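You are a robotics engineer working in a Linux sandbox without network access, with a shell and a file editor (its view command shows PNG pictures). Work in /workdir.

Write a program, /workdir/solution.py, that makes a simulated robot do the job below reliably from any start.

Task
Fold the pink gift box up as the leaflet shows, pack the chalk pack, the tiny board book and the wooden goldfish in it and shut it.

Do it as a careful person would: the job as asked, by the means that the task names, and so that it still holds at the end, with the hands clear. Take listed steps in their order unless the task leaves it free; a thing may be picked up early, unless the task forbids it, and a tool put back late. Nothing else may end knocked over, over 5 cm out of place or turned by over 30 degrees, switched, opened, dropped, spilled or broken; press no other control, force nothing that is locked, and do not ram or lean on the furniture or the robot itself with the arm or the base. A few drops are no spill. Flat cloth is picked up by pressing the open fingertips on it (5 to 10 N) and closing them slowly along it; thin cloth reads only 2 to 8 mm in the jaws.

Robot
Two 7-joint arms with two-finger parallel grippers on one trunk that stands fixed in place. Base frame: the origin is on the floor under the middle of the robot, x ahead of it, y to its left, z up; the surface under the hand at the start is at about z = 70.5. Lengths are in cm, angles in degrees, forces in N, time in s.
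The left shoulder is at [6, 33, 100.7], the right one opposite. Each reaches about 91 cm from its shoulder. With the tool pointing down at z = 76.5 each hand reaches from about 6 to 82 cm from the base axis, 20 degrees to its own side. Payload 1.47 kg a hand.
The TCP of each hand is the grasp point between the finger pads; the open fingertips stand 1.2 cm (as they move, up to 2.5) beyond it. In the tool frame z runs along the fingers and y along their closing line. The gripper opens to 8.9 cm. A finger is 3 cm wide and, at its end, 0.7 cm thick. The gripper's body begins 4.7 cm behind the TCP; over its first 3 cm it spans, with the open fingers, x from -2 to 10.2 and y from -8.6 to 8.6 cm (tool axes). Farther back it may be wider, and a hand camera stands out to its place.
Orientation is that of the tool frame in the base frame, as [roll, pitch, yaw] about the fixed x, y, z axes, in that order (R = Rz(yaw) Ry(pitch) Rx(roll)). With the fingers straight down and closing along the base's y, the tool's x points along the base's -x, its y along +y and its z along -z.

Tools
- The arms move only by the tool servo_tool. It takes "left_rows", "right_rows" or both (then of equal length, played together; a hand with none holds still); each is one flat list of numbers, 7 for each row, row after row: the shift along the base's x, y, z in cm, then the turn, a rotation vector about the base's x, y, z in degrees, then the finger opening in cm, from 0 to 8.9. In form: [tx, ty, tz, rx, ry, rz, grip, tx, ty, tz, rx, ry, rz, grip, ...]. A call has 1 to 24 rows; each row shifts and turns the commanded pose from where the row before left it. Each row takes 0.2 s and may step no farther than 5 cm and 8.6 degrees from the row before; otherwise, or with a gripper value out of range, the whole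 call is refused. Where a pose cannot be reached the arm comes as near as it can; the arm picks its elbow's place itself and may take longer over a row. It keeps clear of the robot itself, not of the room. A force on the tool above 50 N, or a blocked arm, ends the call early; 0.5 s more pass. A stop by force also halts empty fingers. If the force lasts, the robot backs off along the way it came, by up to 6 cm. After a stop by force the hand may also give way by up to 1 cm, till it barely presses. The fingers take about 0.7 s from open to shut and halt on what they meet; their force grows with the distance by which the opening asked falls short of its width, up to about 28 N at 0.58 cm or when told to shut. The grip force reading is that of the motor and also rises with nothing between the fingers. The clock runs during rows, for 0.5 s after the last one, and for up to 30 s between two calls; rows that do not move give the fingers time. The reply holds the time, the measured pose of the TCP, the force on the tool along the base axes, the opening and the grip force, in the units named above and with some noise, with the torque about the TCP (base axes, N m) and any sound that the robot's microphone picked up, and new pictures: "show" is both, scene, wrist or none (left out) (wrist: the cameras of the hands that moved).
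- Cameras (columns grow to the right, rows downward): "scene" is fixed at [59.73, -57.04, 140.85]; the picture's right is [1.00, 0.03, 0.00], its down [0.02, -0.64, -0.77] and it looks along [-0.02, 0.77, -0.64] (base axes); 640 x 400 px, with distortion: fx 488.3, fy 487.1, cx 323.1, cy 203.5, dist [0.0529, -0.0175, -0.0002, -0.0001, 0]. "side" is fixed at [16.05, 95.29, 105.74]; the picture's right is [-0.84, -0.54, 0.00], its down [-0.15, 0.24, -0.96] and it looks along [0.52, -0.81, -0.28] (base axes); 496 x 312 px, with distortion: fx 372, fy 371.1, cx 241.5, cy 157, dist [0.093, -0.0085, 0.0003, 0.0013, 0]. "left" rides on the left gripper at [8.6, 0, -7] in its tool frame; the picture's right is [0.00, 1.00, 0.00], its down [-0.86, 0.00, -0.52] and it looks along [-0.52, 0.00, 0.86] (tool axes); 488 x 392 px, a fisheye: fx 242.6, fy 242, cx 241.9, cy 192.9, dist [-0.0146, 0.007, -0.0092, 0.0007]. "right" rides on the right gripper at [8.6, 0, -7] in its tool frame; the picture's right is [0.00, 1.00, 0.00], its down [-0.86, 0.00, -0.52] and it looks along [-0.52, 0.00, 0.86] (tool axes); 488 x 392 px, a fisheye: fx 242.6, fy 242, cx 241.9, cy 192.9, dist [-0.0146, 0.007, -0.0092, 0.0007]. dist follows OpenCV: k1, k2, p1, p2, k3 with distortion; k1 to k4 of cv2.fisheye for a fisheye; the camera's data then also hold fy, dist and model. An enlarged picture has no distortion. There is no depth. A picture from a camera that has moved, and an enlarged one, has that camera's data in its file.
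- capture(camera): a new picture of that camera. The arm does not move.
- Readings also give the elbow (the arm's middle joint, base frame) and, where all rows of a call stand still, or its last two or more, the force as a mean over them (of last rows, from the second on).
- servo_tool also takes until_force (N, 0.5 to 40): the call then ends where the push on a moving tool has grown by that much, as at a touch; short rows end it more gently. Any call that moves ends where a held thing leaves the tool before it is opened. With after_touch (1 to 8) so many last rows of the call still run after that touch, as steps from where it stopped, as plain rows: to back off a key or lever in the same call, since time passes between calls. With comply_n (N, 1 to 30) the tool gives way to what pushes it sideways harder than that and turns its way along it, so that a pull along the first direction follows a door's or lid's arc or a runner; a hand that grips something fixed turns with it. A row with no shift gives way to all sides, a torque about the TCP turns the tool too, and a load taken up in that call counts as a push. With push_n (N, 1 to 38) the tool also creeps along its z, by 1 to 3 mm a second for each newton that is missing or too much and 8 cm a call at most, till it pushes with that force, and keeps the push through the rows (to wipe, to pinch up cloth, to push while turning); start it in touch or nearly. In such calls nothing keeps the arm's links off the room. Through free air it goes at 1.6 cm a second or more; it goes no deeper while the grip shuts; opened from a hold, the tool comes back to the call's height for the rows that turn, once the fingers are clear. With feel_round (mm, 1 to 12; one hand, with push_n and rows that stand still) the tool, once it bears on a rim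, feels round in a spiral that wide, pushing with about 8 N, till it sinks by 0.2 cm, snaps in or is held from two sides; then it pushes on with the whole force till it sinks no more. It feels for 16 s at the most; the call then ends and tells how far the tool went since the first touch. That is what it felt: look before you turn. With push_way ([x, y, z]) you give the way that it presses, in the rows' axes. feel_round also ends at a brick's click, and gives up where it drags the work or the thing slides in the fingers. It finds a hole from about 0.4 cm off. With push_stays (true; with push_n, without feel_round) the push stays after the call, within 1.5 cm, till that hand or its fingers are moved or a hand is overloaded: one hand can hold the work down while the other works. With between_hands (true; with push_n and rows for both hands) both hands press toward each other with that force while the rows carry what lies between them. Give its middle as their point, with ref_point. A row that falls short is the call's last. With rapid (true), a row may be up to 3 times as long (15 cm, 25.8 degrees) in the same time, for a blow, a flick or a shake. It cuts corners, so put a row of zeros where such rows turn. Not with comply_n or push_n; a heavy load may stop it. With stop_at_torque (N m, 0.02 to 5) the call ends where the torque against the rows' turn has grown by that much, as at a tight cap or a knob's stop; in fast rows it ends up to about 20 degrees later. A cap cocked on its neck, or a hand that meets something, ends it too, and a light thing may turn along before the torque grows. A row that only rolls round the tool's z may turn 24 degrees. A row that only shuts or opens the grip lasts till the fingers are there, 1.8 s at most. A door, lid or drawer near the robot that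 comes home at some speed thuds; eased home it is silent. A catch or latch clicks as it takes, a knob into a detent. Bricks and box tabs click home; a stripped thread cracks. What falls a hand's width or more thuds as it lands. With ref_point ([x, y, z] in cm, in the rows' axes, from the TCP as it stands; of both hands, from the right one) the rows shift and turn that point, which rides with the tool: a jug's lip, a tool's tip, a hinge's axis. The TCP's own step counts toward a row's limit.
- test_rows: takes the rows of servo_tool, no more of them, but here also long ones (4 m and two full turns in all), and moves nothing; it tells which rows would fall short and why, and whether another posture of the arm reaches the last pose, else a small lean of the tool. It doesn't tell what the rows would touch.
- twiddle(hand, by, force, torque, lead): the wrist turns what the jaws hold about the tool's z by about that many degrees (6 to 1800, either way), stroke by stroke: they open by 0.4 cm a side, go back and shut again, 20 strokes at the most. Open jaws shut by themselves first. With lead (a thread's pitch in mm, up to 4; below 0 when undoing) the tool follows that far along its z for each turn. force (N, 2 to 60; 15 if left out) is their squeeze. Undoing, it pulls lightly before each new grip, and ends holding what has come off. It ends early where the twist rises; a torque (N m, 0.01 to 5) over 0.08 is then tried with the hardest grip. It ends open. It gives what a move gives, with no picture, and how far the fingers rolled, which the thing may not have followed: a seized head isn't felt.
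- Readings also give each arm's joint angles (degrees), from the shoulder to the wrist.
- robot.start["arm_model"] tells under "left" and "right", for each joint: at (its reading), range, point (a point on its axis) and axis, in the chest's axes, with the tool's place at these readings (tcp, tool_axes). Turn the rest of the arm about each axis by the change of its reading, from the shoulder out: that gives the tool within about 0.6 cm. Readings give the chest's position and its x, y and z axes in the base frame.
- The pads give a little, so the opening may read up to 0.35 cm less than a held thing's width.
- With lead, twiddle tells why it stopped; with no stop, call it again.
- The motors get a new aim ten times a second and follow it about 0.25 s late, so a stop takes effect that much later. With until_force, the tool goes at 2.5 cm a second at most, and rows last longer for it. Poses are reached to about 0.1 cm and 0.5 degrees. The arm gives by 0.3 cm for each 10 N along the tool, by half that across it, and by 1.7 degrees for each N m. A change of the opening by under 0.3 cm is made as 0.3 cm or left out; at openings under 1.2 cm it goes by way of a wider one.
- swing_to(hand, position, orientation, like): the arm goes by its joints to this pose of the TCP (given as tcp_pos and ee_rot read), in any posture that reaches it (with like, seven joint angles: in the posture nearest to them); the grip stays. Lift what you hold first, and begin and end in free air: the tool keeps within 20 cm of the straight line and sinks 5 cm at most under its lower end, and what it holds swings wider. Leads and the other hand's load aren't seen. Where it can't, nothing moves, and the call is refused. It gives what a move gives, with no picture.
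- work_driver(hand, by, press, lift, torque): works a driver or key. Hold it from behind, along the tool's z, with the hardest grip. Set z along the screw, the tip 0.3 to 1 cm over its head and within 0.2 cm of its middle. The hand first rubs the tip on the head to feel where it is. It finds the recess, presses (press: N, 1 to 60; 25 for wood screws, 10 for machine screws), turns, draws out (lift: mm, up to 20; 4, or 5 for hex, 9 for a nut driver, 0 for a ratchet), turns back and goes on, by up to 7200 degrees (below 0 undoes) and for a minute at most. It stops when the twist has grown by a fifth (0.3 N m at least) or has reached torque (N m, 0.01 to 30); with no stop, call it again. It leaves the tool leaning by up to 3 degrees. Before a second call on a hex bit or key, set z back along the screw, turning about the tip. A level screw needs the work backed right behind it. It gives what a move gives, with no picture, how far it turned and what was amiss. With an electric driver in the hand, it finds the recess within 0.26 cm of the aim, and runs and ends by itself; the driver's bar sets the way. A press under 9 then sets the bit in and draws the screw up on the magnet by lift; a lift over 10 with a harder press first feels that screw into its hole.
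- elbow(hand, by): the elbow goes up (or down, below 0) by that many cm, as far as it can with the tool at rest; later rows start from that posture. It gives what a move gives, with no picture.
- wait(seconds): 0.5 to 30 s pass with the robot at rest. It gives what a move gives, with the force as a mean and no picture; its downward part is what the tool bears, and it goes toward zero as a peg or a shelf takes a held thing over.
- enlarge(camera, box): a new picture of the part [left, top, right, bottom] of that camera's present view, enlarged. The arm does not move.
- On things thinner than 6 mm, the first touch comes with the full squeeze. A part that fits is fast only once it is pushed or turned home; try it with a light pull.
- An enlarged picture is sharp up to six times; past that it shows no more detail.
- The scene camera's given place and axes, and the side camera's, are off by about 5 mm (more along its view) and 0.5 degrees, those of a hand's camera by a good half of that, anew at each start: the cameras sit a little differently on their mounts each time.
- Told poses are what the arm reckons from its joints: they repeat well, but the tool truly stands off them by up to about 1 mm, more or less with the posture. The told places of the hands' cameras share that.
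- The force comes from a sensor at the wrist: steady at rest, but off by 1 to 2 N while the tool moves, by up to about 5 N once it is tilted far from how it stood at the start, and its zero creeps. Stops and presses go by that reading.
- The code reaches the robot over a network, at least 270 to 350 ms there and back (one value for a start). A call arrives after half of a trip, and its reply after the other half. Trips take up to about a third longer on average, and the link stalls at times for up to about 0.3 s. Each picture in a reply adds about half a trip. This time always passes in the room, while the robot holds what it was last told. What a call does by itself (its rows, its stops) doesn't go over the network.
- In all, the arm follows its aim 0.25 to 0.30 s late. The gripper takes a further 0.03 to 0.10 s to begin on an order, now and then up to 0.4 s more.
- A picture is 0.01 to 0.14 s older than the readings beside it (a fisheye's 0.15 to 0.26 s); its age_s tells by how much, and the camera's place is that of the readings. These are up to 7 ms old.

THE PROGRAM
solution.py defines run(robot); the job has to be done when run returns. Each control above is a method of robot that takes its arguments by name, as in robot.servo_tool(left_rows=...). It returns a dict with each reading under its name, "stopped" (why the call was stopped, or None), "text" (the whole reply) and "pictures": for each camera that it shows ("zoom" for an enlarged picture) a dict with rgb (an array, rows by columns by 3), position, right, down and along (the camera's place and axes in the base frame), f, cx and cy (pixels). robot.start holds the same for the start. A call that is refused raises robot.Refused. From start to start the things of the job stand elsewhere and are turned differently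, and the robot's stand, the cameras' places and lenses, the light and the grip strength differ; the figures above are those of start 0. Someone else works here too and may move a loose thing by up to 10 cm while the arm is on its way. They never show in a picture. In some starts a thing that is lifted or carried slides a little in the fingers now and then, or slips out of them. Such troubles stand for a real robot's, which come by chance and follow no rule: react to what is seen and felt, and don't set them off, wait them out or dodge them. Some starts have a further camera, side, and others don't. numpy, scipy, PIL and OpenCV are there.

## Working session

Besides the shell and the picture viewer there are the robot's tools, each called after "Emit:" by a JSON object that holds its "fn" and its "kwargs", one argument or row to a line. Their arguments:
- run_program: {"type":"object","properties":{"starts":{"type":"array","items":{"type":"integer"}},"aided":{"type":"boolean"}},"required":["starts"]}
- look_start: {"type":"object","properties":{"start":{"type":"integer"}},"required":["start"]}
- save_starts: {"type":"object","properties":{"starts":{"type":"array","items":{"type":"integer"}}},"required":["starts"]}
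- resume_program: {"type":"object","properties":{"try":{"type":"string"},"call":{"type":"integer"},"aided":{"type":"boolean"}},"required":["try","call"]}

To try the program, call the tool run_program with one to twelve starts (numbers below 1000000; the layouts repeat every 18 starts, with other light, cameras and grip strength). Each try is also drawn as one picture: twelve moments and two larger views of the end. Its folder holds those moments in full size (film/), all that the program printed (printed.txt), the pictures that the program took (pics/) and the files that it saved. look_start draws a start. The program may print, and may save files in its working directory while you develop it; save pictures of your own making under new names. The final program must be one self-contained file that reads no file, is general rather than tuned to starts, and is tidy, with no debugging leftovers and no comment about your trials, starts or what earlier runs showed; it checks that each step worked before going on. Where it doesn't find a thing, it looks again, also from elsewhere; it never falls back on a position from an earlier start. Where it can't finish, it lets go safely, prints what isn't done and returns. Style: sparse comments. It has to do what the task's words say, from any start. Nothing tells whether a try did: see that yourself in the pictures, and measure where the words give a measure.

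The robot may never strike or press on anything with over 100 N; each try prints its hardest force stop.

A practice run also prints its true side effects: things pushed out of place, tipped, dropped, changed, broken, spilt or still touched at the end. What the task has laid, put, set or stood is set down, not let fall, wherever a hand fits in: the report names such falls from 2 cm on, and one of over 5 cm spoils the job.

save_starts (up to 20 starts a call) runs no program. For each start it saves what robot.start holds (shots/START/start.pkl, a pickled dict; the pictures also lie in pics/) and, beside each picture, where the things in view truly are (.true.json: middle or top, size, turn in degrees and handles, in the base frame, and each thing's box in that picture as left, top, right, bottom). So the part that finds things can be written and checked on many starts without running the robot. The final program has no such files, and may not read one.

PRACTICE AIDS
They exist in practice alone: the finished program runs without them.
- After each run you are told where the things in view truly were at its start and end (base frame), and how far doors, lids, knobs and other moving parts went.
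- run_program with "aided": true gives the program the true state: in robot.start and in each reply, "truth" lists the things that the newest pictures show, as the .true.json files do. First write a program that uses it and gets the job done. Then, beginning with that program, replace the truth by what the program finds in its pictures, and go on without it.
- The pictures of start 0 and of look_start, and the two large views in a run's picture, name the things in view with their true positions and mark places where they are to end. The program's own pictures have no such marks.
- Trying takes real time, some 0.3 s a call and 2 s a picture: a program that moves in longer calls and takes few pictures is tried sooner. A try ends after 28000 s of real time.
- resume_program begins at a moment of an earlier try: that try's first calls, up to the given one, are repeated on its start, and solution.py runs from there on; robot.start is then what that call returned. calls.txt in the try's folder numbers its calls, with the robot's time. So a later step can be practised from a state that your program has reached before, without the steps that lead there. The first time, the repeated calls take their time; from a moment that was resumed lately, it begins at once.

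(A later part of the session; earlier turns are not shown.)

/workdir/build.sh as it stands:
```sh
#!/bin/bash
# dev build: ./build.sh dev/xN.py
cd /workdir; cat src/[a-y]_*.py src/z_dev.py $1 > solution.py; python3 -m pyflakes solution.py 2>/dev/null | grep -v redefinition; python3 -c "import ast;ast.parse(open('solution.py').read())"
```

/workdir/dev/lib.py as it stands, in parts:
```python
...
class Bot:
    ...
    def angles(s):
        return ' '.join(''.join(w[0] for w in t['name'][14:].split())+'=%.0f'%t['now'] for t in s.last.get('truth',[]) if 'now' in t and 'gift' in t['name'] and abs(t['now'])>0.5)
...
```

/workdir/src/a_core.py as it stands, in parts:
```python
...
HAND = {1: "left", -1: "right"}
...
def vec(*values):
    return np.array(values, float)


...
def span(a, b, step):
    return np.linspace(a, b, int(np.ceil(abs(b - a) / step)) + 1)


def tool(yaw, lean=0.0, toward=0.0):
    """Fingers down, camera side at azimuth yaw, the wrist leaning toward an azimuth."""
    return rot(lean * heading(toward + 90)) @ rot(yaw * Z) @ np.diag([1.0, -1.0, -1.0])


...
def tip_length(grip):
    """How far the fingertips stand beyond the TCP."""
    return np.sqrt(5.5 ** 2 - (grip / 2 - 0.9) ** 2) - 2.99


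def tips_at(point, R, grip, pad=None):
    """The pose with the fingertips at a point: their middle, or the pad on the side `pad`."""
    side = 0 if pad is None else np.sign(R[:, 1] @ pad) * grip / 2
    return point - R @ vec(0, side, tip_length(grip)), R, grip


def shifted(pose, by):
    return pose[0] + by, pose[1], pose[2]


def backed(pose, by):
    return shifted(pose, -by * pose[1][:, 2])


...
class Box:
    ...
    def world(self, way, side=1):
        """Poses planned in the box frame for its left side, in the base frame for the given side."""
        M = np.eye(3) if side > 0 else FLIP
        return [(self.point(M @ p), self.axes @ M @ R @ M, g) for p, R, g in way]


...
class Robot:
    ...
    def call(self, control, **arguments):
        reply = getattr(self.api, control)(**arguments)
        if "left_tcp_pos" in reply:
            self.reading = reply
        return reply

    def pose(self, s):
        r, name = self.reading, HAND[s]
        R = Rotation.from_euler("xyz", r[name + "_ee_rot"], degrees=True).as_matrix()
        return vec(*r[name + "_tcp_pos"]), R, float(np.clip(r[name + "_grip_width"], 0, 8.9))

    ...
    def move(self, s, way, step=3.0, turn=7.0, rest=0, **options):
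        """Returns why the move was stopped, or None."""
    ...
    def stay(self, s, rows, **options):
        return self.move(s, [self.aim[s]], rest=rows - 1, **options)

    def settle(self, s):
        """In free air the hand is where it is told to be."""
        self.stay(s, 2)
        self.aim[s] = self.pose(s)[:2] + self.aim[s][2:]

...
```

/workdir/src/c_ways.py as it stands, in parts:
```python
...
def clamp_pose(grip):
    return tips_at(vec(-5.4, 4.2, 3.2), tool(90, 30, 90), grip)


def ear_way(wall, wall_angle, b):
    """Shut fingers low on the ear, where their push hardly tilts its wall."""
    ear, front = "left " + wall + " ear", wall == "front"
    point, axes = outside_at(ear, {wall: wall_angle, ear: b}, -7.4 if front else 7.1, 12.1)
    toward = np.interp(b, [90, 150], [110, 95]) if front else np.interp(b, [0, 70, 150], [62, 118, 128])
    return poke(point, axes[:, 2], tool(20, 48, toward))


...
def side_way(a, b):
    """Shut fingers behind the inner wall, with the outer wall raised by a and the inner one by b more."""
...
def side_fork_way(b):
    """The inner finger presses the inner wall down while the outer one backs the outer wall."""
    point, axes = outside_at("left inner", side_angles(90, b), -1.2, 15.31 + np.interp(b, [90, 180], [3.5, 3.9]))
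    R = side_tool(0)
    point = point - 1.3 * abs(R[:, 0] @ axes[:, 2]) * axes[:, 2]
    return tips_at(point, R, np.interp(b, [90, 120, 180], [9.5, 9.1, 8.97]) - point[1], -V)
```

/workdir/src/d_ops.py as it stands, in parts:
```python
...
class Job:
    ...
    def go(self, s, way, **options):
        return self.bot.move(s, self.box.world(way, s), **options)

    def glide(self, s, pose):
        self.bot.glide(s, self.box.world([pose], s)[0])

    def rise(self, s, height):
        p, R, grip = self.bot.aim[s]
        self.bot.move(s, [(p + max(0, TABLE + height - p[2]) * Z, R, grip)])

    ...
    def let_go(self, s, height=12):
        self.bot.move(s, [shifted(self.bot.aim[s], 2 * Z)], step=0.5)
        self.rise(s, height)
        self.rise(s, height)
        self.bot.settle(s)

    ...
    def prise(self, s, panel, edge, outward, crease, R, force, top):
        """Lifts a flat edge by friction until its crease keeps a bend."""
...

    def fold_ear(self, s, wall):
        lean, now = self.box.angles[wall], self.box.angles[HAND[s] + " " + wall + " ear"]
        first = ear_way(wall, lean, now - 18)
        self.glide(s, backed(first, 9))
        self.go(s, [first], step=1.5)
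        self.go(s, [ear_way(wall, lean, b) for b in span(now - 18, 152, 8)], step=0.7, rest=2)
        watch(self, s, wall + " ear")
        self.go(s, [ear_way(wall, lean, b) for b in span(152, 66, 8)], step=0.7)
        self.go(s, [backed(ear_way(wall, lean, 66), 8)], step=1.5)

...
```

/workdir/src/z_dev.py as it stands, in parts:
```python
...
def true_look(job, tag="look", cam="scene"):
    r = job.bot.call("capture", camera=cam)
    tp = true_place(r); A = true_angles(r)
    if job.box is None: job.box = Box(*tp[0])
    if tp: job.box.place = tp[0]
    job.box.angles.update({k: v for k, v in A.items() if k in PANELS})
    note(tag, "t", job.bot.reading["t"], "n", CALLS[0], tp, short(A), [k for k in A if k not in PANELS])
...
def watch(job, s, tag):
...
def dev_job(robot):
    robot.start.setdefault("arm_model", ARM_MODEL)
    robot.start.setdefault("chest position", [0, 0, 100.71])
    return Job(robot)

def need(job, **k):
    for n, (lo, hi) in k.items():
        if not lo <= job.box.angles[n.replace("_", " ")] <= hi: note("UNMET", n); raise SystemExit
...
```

```bash
cd /workdir; python3 - <<'E'
s=open('src/d_ops.py').read()
a=s.index('    def fold_ear')
s=s[:a]+'''    def clamp(self, s, goal=None):
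        """Takes the front wall, slides the box to the goal and presses it on the table."""
        bot = self.bot
        self.glide(s, shifted(clamp_pose(3.5), 9 * Z))
        self.go(s, [shifted(clamp_pose(3.5), 5 * Z)])
        bot.settle(s)
        self.go(s, [clamp_pose(3.5)], step=1.5)
        self.go(s, [clamp_pose(g) for g in span(3.5, 1.4, 0.35)] + [clamp_pose(0.0)], rest=4)
        watch(self, s, "clamp")
        if goal is not None:
            start = self.box.place
            bot.move(s, [Box(*(start + (goal - start) * f)).world([clamp_pose(0.0)], s)[0] for f in span(0, 1, 0.2)], step=1, turn=3)
            self.box.place = goal
        bot.stay(s, 8, push_n=11, push_way=[0, 0, -1], push_stays=True)
        watch(self, s, "clamped")

    def unclamp(self, s):
        self.bot.aim[s] = self.bot.pose(s)[:2] + (0.0,)
        self.bot.move(s, [self.bot.aim[s][:2] + (3.5,)], rest=3)
        self.let_go(s, 14)

    def fold_ear(self, s, wall):
        lean, now = self.box.angles[wall], self.box.angles[HAND[s] + " " + wall + " ear"]
        first = ear_way(wall, lean, now - 20)
        self.glide(s, shifted(backed(first, 7), 4 * Z))
        self.go(s, [backed(first, 7), first], step=1.5)
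        self.go(s, [ear_way(wall, lean, b) for b in span(now - 20, 90, 8)], step=0.7)
        watch(self, s, wall + " ear")
        self.go(s, [ear_way(wall, lean, b) for b in span(90, 158, 8)], step=0.7, rest=2)
        watch(self, s, wall + " ear")
        self.bot.call("wait", seconds=10)
        self.go(s, [ear_way(wall, lean, b) for b in span(158, 70, 8)], step=0.7)
        self.go(s, [backed(ear_way(wall, lean, 70), 8)], step=1.5)

    def prise_side(self, s):
        self.prise(s, "left inner", vec(-1.5, 20.82, 0), V, "left inner", tool(180), 8.5, 66)

    def fold_side(self, s):
        rest = self.box.angles[HAND[s] + " inner"] + self.box.angles[HAND[s] + " top"]
        outside = shifted(side_way(0, rest), 2.5 * V)
        self.glide(s, shifted(outside, 6 * Z))
        self.go(s, [shifted(outside, 1.5 * Z)])
        self.bot.settle(s)
        self.go(s, [outside], step=0.5)
        b = lambda a: np.interp(a, [0, 15], [rest, rest + 20])
        for lo, hi in ((0, 15), (15, 50), (50, 90)):
            self.go(s, [side_way(a, b(a)) for a in span(lo, hi, 4)], step=0.7)
            watch(self, s, "outer %d" % hi)
        self.go(s, [side_way(90, x) for x in span(b(90), 88, 5)], step=0.6)
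        watch(self, s, "roll 88")
        last, fork = side_way(90, 88), side_fork_way(90)
        tip = fork[0] + fork[1] @ vec(0, fork[2] / 2, tip_length(fork[2]))
        self.go(s, [tips_at(tip, fork[1], g, -V) for g in span(0, fork[2], 0.4)], step=0.4)
        watch(self, s, "fork")
        for lo, hi in ((90, 120), (120, 150), (150, 180)):
            self.go(s, [side_fork_way(x) for x in span(lo, hi, 6)], step=0.5, rest=2)
            watch(self, s, "fork %d" % hi)
        self.go(s, [side_fork_way(180)[:2] + (0.0,)], rest=5)
        watch(self, s, "pinch")
        self.go(s, [side_fork_way(180)[:2] + (3.0,)], rest=3)
        self.rise(s, 12)
'''
open('src/d_ops.py','w').write(s)
E
cat > dev/x5.py <<'E'
@guarded
def run(robot):
    job = dev_job(robot); bot = job.bot
    true_look(job)
    job.let_go(-1, 16)
    job.glide(1, tips_at(vec(-2, 22, 24), tool(20), 0))
    job.clamp(-1, vec(50, 24, -15)); true_look(job, "CLAMP")
    job.fold_ear(1, "back"); job.rise(1, 16); true_look(job, "BEAR")
    job.fold_ear(1, "front"); job.rise(1, 16); true_look(job, "FEAR"); need(job, left_front_ear=(70, 110), left_back_ear=(70, 110))
    job.prise_side(1); job.rise(1, 8); true_look(job, "PRISED"); need(job, left_inner=(22, 50))
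    job.fold_side(1); true_look(job, "SIDE")
E
./build.sh dev/x5.py; grep -n capture runs/026_start2/calls.txt | tail -4
```

```text
119:119 256.8 s capture
124:124 269.1 s capture
129:129 299.4 s capture
143:143 320.8 s capture
```

Emit:
{"fn": "resume_program", "kwargs": {
  "try": "026_start2",
  "call": 129,
  "aided": true
}}

```text
start 2: the program ran to its end; ended at 397 s after 39 calls; force stops 0; side effects: gift box front is still touched; picture: runs/027_start2/film.png
truly, at the start (base frame, cm): pink gift box middle [50.4, 26.2, 70.6], turned -85.0 degrees; chalk pack middle [53.6, -12.2, 71.9], turned -98.0 degrees; pink gift box inside top [50.8, 26.3, 70.8], turned -85.0 degrees; tiny board book middle [48.6, -22.7, 71.9], turned -81.0 degrees; wooden goldfish middle [44.8, -11.4, 71.9], turned -85.0 degrees; pink gift box right outer wall middle [51.3, 14.5, 70.6], turned to -0.0 degrees (shut 90.0, open 0.0); pink gift box front wall middle [42.1, 25.6, 70.6], turned to 0.0 degrees (shut 90.0, open 0.0); pink gift box right front ear middle [43.1, 14.7, 70.6], turned to -0.0 degrees (shut 90.0, open 0.0); pink gift box right wall top middle [51.6, 11.3, 70.6], turned to 0.0 degrees (shut 90.0, open 0.0); pink gift box back wall middle [58.7, 26.9, 70.6], turned to -0.0 degrees (shut 90.0, open 0.0); pink gift box right back ear middle [59.4, 16.0, 70.6], turned to 0.0 degrees (shut 90.0, open 0.0); pink gift box right inner wall middle [51.8, 8.1, 70.6], turned to 0.0 degrees (shut 90.0, open 0.0); wooden play tray middle [48.8, -18.2, 71.2], turned -93.0 degrees; pink gift box left outer wall middle [49.4, 37.9, 70.6], turned to -0.0 degrees (shut 90.0, open 0.0); pink gift box left front ear middle [41.4, 36.4, 70.6], turned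 to -0.0 degrees (shut 90.0, open 0.0); pink gift box left back ear middle [57.6, 37.7, 70.6], turned to 0.0 degrees (shut 90.0, open 0.0)
truly, at the end (base frame, cm): pink gift box middle [50.2, 23.6, 70.7], turned -105.0 degrees; chalk pack middle [53.6, -12.2, 71.9], turned -98.0 degrees; pink gift box inside top [50.6, 23.4, 70.8], turned -105.0 degrees; tiny board book middle [48.6, -22.7, 71.9], turned -81.0 degrees; wooden goldfish middle [44.8, -11.4, 71.9], turned -85.0 degrees; pink gift box front wall middle [45.0, 25.0, 73.5], turned to 90.0 degrees (shut 90.0, open 0.0); pink gift box right front ear middle [42.1, 14.5, 73.4], turned to -1.1 degrees (shut 90.0, open 0.0); pink gift box right outer wall middle [47.1, 12.2, 70.7], turned to 0.7 degrees (shut 90.0, open 0.0); pink gift box right wall top middle [46.2, 9.1, 70.7], turned to 0.1 degrees (shut 90.0, open 0.0); pink gift box back wall middle [55.8, 22.0, 73.5], turned to 80.8 degrees (shut 90.0, open 0.0); pink gift box right back ear middle [53.0, 11.5, 73.4], turned to -1.2 degrees (shut 90.0, open 0.0); pink gift box lid middle [57.2, 21.6, 81.5], turned to -1.0 degrees (shut 90.0, open 0.0); pink gift box right lid wing middle [54.6, 12.2, 81.6], turned to -0.5 degrees (shut 90.0, open 0.0); pink gift box left front ear middle [49.4, 33.9, 73.4], turned to 56.2 degrees (shut 90.0, open 0.0); pink gift box right inner wall middle [45.4, 6.0, 70.8], turned to 0.0 degrees (shut 90.0, open 0.0); pink gift box left outer wall middle [53.3, 34.9, 70.7], turned to 0.1 degrees (shut 90.0, open 0.0)
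truly, parts that move: pink gift box right outer wall turns from 90 (shut) to 0 (open) degrees: -0 at the start, -0 to 0.9 on the way, 0.7 at the end; pink gift box front wall turns from 90 (shut) to 0 (open) degrees: 0 at the start, 0 to 90.3 on the way, 90 at the end; pink gift box right front ear turns from 90 (shut) to 0 (open) degrees: -0 at the start, -1.2 to -0 on the way, -1.1 at the end; pink gift box right wall top turns from 90 (shut) to 0 (open) degrees: 0 at the start, 0 to 0.2 on the way, 0.1 at the end; pink gift box back wall turns from 90 (shut) to 0 (open) degrees: -0 at the start, -0 to 142.1 on the way, 80.8 at the end; pink gift box right back ear turns from 90 (shut) to 0 (open) degrees: 0 at the start, -12.5 to 0 on the way, -1.2 at the end; pink gift box right inner wall turns from 90 (shut) to 0 (open) degrees: 0 at the start, 0 to 0 on the way, 0 at the end; pink gift box left outer wall turns from 90 (shut) to 0 (open) degrees: -0 at the start, -0 to 0.1 on the way, 0.1 at the end
```

```bash
cd /workdir; ./lg | cut -c1-220
```

```text
== runs/027_start2
look t 299.4 n 1 (array([42.4 , 22.  ,  0.66]), 0, 70.6) back=86 flap=2 front=81 lid=18 rbe=-1 rfe=-1 []
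  clamp      err [0.02 0.04 0.03] [-0. -0.  0.] F [ 0.1 -0.5 -0.9] w 0.28 | back=84 flap=2 front=90 lfe=-1 lid=17 rbe=-1 rfe=-1 | d [ 0.  -0.4 -0. ] tilt 0 n 13
  clamped    err [0.08 0.24 0.  ] [ 0.  0. -0.] F [-1.  -4.3  9.7] w 0.28 | back=81 flap=1 front=90 lfe=-1 lid=17 rbe=-1 rfe=-1 | d [ 0.  -0.2  0. ] tilt 0 n 16
CLAMP t 331.9 n 17 (array([ 50.  ,  23.8 , -14.96]), 0, 70.6) back=81 flap=1 front=90 lfe=-1 lid=17 rbe=-1 rfe=-1 []
   ! 18 ['left hand out of reach, approached as far as the arm can: row 9 (row 9: the arm is stretched; short by 3.3 cm and 5.0 degrees)']
  back ear   err [-2.85 -0.06  1.45] [ 3. -1.  4.] F [ 0.3  0.3 -0.2] w 0.00 | back=83 front=90 lfe=-1 lt=1 rfe=-1 ro=1 | d [ 0.   0.1 -0.2] tilt 0 n 21
  back ear   err [-2.9  -0.09  1.46] [ 3. -1.  4.] F [0.3 1.4 0.2] w 0.00 | back=83 front=90 lfe=-1 lt=1 lid=-1 rfe=-1 ro=1 | d [ 0.   0.1 -0.2] tilt 0 n 23
BEAR t 366.5 n 28 (array([ 50.  ,  23.9 , -15.09]), 0, 70.7) back=83 front=90 lfe=-2 lid=-1 rbe=-1 rfe=-1 ro=1 []
  front ear  err [-2.9  -0.11  1.46] [ 3. -1.  4.] F [ 0.3  2.  -0.3] w 0.00 | back=83 front=90 lfe=61 lt=1 rbe=-1 rfe=-1 ro=1 | d [ 0.  -0.1 -0.3] tilt 0 n 32
  front ear  err [-2.59  1.93  1.64] [ 6. -3.  4.] F [ 3.9 26.6 -5.1] w 0.00 | back=82 front=90 lfe=96 lt=1 rbe=-1 rfe=-1 ro=1 | d [-0.2 -0.9  1.2] tilt 0 n 34
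FEAR t 396.6 n 39 (array([ 50.2 ,  23.5 , -15.38]), 0, 70.7) back=81 front=90 lfe=56 lid=-1 rbe=-1 rfe=-1 ro=1 []
UNMET left_front_ear
```

View /workdir/runs/027_start2/film.png

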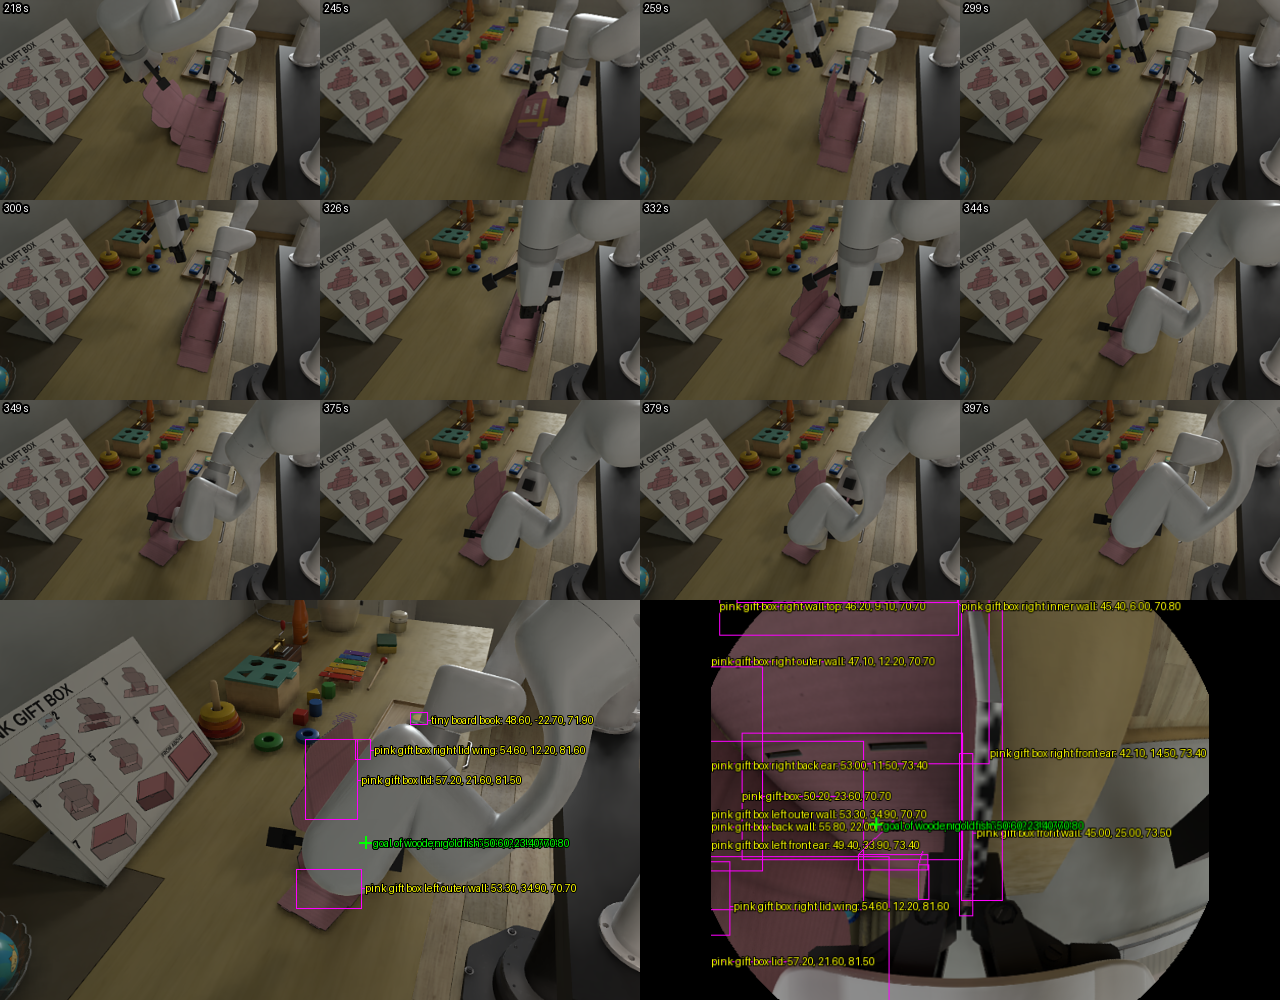

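```bash
cd /workdir && ls && cat build.sh lg && cat src/a_core.py
```

```text
build.sh
c1.py
c2.py
chk.py
dev
lg
o1.py
opt.py
pics
runs
shots
solution.py
src
start0
tools_geom.py
tools_lay.py
tools_sheet.py
v
#!/bin/bash
# dev build: ./build.sh dev/xN.py
cd /workdir; cat src/[a-y]_*.py src/z_dev.py $1 > solution.py; python3 -m pyflakes solution.py 2>/dev/null | grep -v redefinition; python3 -c "import ast;ast.parse(open('solution.py').read())"
#!/bin/bash
cd /workdir; for d in $(ls -d runs/* | tail -${1:-1}); do echo "== $d"; cat $d/log.txt; done
"""Fold the pink mailer box, pack the three toys from the tray in it and shut it."""
import cv2
import numpy as np
from scipy.spatial.transform import Rotation

TABLE = 70.5
CARD = 0.28
HAND = {1: "left", -1: "right"}
U, V, Z = np.eye(3)
FLIP = np.diag([1.0, -1.0, 1.0])


class Failed(Exception):
    pass


# ---------------------------------------------------------------- geometry

def vec(*values):
    return np.array(values, float)


def unit(v):
    return v / np.linalg.norm(v)


def sind(a):
    return np.sin(np.radians(a))


def cosd(a):
    return np.cos(np.radians(a))


def wrap(a):
    return (a + 180) % 360 - 180


def azimuth(v):
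    return np.degrees(np.arctan2(v[1], v[0]))


def heading(a):
    return vec(cosd(a), sind(a), 0)


def rot(v):
    return cv2.Rodrigues(np.radians(np.asarray(v, float)))[0]


def rotvec(R):
    return np.degrees(Rotation.from_matrix(R).as_rotvec())


def span(a, b, step):
    return np.linspace(a, b, int(np.ceil(abs(b - a) / step)) + 1)


def tool(yaw, lean=0.0, toward=0.0):
    """Fingers down, camera side at azimuth yaw, the wrist leaning toward an azimuth."""
    return rot(lean * heading(toward + 90)) @ rot(yaw * Z) @ np.diag([1.0, -1.0, -1.0])


def tilt_and_yaw(R):
    axis = np.cross(-Z, R[:, 2])
    size = np.linalg.norm(axis)
    tilt = axis / max(size, 1e-9) * np.degrees(np.arctan2(size, -R[2, 2]))
    return tilt, azimuth(rot(-tilt) @ R[:, 0])


def tip_length(grip):
    """How far the fingertips stand beyond the TCP."""
    return np.sqrt(5.5 ** 2 - (grip / 2 - 0.9) ** 2) - 2.99


def tips_at(point, R, grip, pad=None):
    """The pose with the fingertips at a point: their middle, or the pad on the side `pad`."""
    side = 0 if pad is None else np.sign(R[:, 1] @ pad) * grip / 2
    return point - R @ vec(0, side, tip_length(grip)), R, grip


def shifted(pose, by):
    return pose[0] + by, pose[1], pose[2]


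def backed(pose, by):
    return shifted(pose, -by * pose[1][:, 2])


# ---------------------------------------------------------------- the blank

def _both(half):
    return half + [(u, -v) for u, v in reversed(half) if v]


def _panels():
    """name: (parent, point on the crease, crease axis, outline); u runs to the lid, v to the left."""
    notch = [(-11.15 + 1.05 * cosd(a), 1.05 * sind(a)) for a in (90, 60, 30, 0)]
    corner = [(24.65 + 2.1 * sind(a), 5.1 + 2.1 * cosd(a)) for a in (0, 22.5, 45, 67.5, 90)]
    ear = [(5.68, 8.5), (5.68, 13.0), (6.1, 13.42), (9.38, 13.42), (10.73, 10.95), (10.93, 8.5)]
    panels = {
        "floor": (None, None, None, _both([(-5.4, 8.83), (5.4, 8.83)])),
        "front": ("floor", -5.4 * U, V, _both([(-5.4, 8.5), (-11.15, 8.5)] + notch)),
        "back": ("floor", 5.4 * U, -V, _both([(5.4, 8.5), (11.2, 8.5)])),
        "lid": ("back", 11.2 * U, -V, _both([(11.2, 7.82), (21.55, 7.82)])),
        "flap": ("lid", 21.55 * U, -V, _both([(21.55, 7.2)] + corner)),
    }
    for s, name in HAND.items():
        for part, parent, crease, outline in (
                ("front ear", "front", 8.5, [(-u, v) for u, v in ear]),
                ("back ear", "back", 8.5, ear),
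                ("wing", "lid", 7.82, [(11.35, 7.82), (11.6, 8.8), (12.3, 9.85), (13.9, 11.35), (15.9, 12.55),
                                       (19.38, 12.55), (20.97, 7.82)]),
                ("outer", "floor", 8.83, [(-5.53, 8.83), (-5.53, 14.65), (5.53, 14.65), (5.53, 8.83)]),
                ("top", name + " outer", 14.65, [(-5.15, 14.65), (-5.15, 15.31), (5.15, 15.31), (5.15, 14.65)]),
                ("inner", name + " top", 15.31, [(-5.15, 15.31), (-4.85, 20.82), (4.85, 20.82), (5.15, 15.31)])):
            panels[name + " " + part] = (parent, s * crease * V, s * U, [(u, s * v) for u, v in outline])
    return panels


PANELS = _panels()


def panel_frame(name, angles):
    """Turn and shift that take the flat blank's (u, v, 0) to this panel's middle plane in the box frame."""
    parent, point, axis, _ = PANELS[name]
    if parent is None:
        return np.eye(3), CARD / 2 * Z
    R, t = panel_frame(parent, angles)
    if not angles.get(name):
        return R, t
    Q = rot(axis * angles[name])
    return R @ Q, t + R @ (point - Q @ point)


def outside_at(name, angles, u, v):
    """A point on a panel's outer face, and the panel's axes."""
    R, t = panel_frame(name, angles)
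    return t + R @ vec(u, v, -CARD / 2), R


class Box:
    def __init__(self, x, y, yaw):
        self.place = vec(x, y, yaw)
        self.angles = dict.fromkeys(PANELS, 0.0)

    @property
    def centre(self):
        return vec(*self.place[:2], TABLE)

    @property
    def axes(self):
        return rot(self.place[2] * Z)

    def point(self, p):
        return self.centre + np.asarray(p) @ self.axes.T

    def world(self, way, side=1):
        """Poses planned in the box frame for its left side, in the base frame for the given side."""
        M = np.eye(3) if side > 0 else FLIP
        return [(self.point(M @ p), self.axes @ M @ R @ M, g) for p, R, g in way]


# ---------------------------------------------------------------- the arms

class Arm:
    def __init__(self, start, name):
        model, chest = start["arm_model"][name], vec(*start["chest position"])
        self.sign = 1 if name == "right" else -1
        self.at, self.limits = np.array(model["at"]), np.array(model["range"])
        self.points = np.array(model["point"]) + chest
        self.axes = np.array([unit(vec(*a)) for a in model["axis"]])
        self.tcp = np.array(model["tcp"]) + chest
        self.R = Rotation.from_matrix(np.array(model["tool_axes"]).T).as_matrix()
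        self.shoulder = self.points[0]

    def twist(self, p, R):
        """The camera side's azimuth, counted from the direction in which the arm stretches."""
        return wrap(tilt_and_yaw(R)[1] - azimuth(p - self.shoulder))

    def forward(self, q):
        R, t, points, axes = np.eye(3), np.zeros(3), [], []
        for p, a, turn in zip(self.points, self.axes, q - self.at):
            points.append(R @ p + t)
            axes.append(R @ a)
            Q = rot(a * turn)
            t, R = t + R @ (p - Q @ p), R @ Q
        return R @ self.tcp + t, R @ self.R, np.array(points), np.array(axes)

    def solve(self, p, R):
        """Joint angles with the elbow up for a pose, and by how much they miss it."""
        q = vec(self.sign * azimuth(p - self.shoulder), 25, 0, 100, 0, 50, -self.sign * self.twist(p, R))
        for i in range(60):
            x, Q, points, axes = self.forward(q)
            miss = np.r_[(p - x) / 30, np.radians(rotvec(R @ Q.T))]
            J = np.r_[np.cross(axes, x - points).T / 30, axes.T]
            inverse = J.T @ np.linalg.inv(J @ J.T + (1e-4 + 0.02 * miss @ miss) * np.eye(6))
            ease = np.zeros(7)
            ease[2] = -np.radians(q[2]) * 0.5 * (i < 45)
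            step = np.degrees(inverse @ (miss - J @ ease) + ease)
            step *= min(1, 15 / max(np.abs(step).max(), 1e-9))
            q = np.clip(q + step, self.limits[:, 0] + 1, self.limits[:, 1] - 1)
            if np.abs(step).max() < 0.02:
                break
        return q, 30 * np.linalg.norm(miss)


class Robot:
    """Keeps the commanded pose of each hand and moves the hands through lists of (TCP, axes, opening)."""

    def __init__(self, robot):
        self.api, self.reading = robot, robot.start
        self.arms = {s: Arm(robot.start, name) for s, name in HAND.items()}
        self.aim = {s: self.pose(s) for s in HAND}

    def call(self, control, **arguments):
        reply = getattr(self.api, control)(**arguments)
        if "left_tcp_pos" in reply:
            self.reading = reply
        return reply

    def pose(self, s):
        r, name = self.reading, HAND[s]
        R = Rotation.from_euler("xyz", r[name + "_ee_rot"], degrees=True).as_matrix()
        return vec(*r[name + "_tcp_pos"]), R, float(np.clip(r[name + "_grip_width"], 0, 8.9))

    def tips(self, s):
        p, R, grip = self.pose(s)
        return p + R[:, 2] * tip_length(grip)

    def force(self, s):
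        return vec(*self.reading.get(HAND[s] + "_mean force", self.reading[HAND[s] + "_wrist_force"]))

    def move(self, s, way, step=3.0, turn=7.0, rest=0, **options):
        """Returns why the move was stopped, or None."""
        poses = [self.aim[s]]
        for p1, R1, g1 in way:
            p, R, g = poses[-1]
            spin = rotvec(R1 @ R.T)
            n = max(1, int(np.ceil(max(np.linalg.norm(p1 - p) / step, np.linalg.norm(spin) / turn) - 1e-6)))
            poses += [(p + (p1 - p) * f, rot(spin * f) @ R, g + (g1 - g) * f) for f in np.arange(1, n + 1) / n]
        poses += poses[-1:] * rest
        for i in range(0, len(poses) - 1, 24):
            part = poses[i:i + 25]
            rows = [[*(b[0] - a[0]), *rotvec(b[1] @ a[1].T), b[2]] for a, b in zip(part, part[1:])]
            reply = self.call("servo_tool", **{HAND[s] + "_rows": np.ravel(rows).round(5).tolist()}, **options)
            self.aim[s] = part[-1]
            if reply["stopped"]:
                self.aim[s] = self.pose(s)[:2] + part[-1][2:]
                return reply["stopped"]
        return None

    def stay(self, s, rows, **options):
        return self.move(s, [self.aim[s]], rest=rows - 1, **options)

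    def settle(self, s):
        """In free air the hand is where it is told to be."""
        self.stay(s, 2)
        self.aim[s] = self.pose(s)[:2] + self.aim[s][2:]

    def swing(self, s, pose):
        p, R, _ = pose
        self.call("swing_to", hand=HAND[s], position=p.tolist(), like=self.arms[s].solve(p, R)[0].tolist(),
                  orientation=Rotation.from_matrix(R).as_euler("xyz", degrees=True).tolist())
        self.aim[s] = (p, R, self.aim[s][2])

    def glide(self, s, pose):
        """A straight move in free air that turns the wrist the way round in which it has room."""
        arm, (p0, R0, g0), (p1, R1, g1) = self.arms[s], self.aim[s], pose
        tilt0, tilt1 = tilt_and_yaw(R0)[0], tilt_and_yaw(R1)[0]
        twist0, twist1 = arm.twist(p0, R0), arm.twist(p1, R1)
        n = int(max(np.linalg.norm(p1 - p0) / 3.5, (np.linalg.norm(tilt1 - tilt0) + abs(twist1 - twist0)) / 7)) + 1
        way = []
        for f in np.arange(1, n + 1) / n:
            p = p0 + (p1 - p0) * f
            yaw = azimuth(p - arm.shoulder) + twist0 + (twist1 - twist0) * f
            way.append((p, rot(tilt0 + (tilt1 - tilt0) * f) @ tool(yaw), g0 + (g1 - g0) * f))
        return self.move(s, way, step=4.5, turn=8.4)
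```

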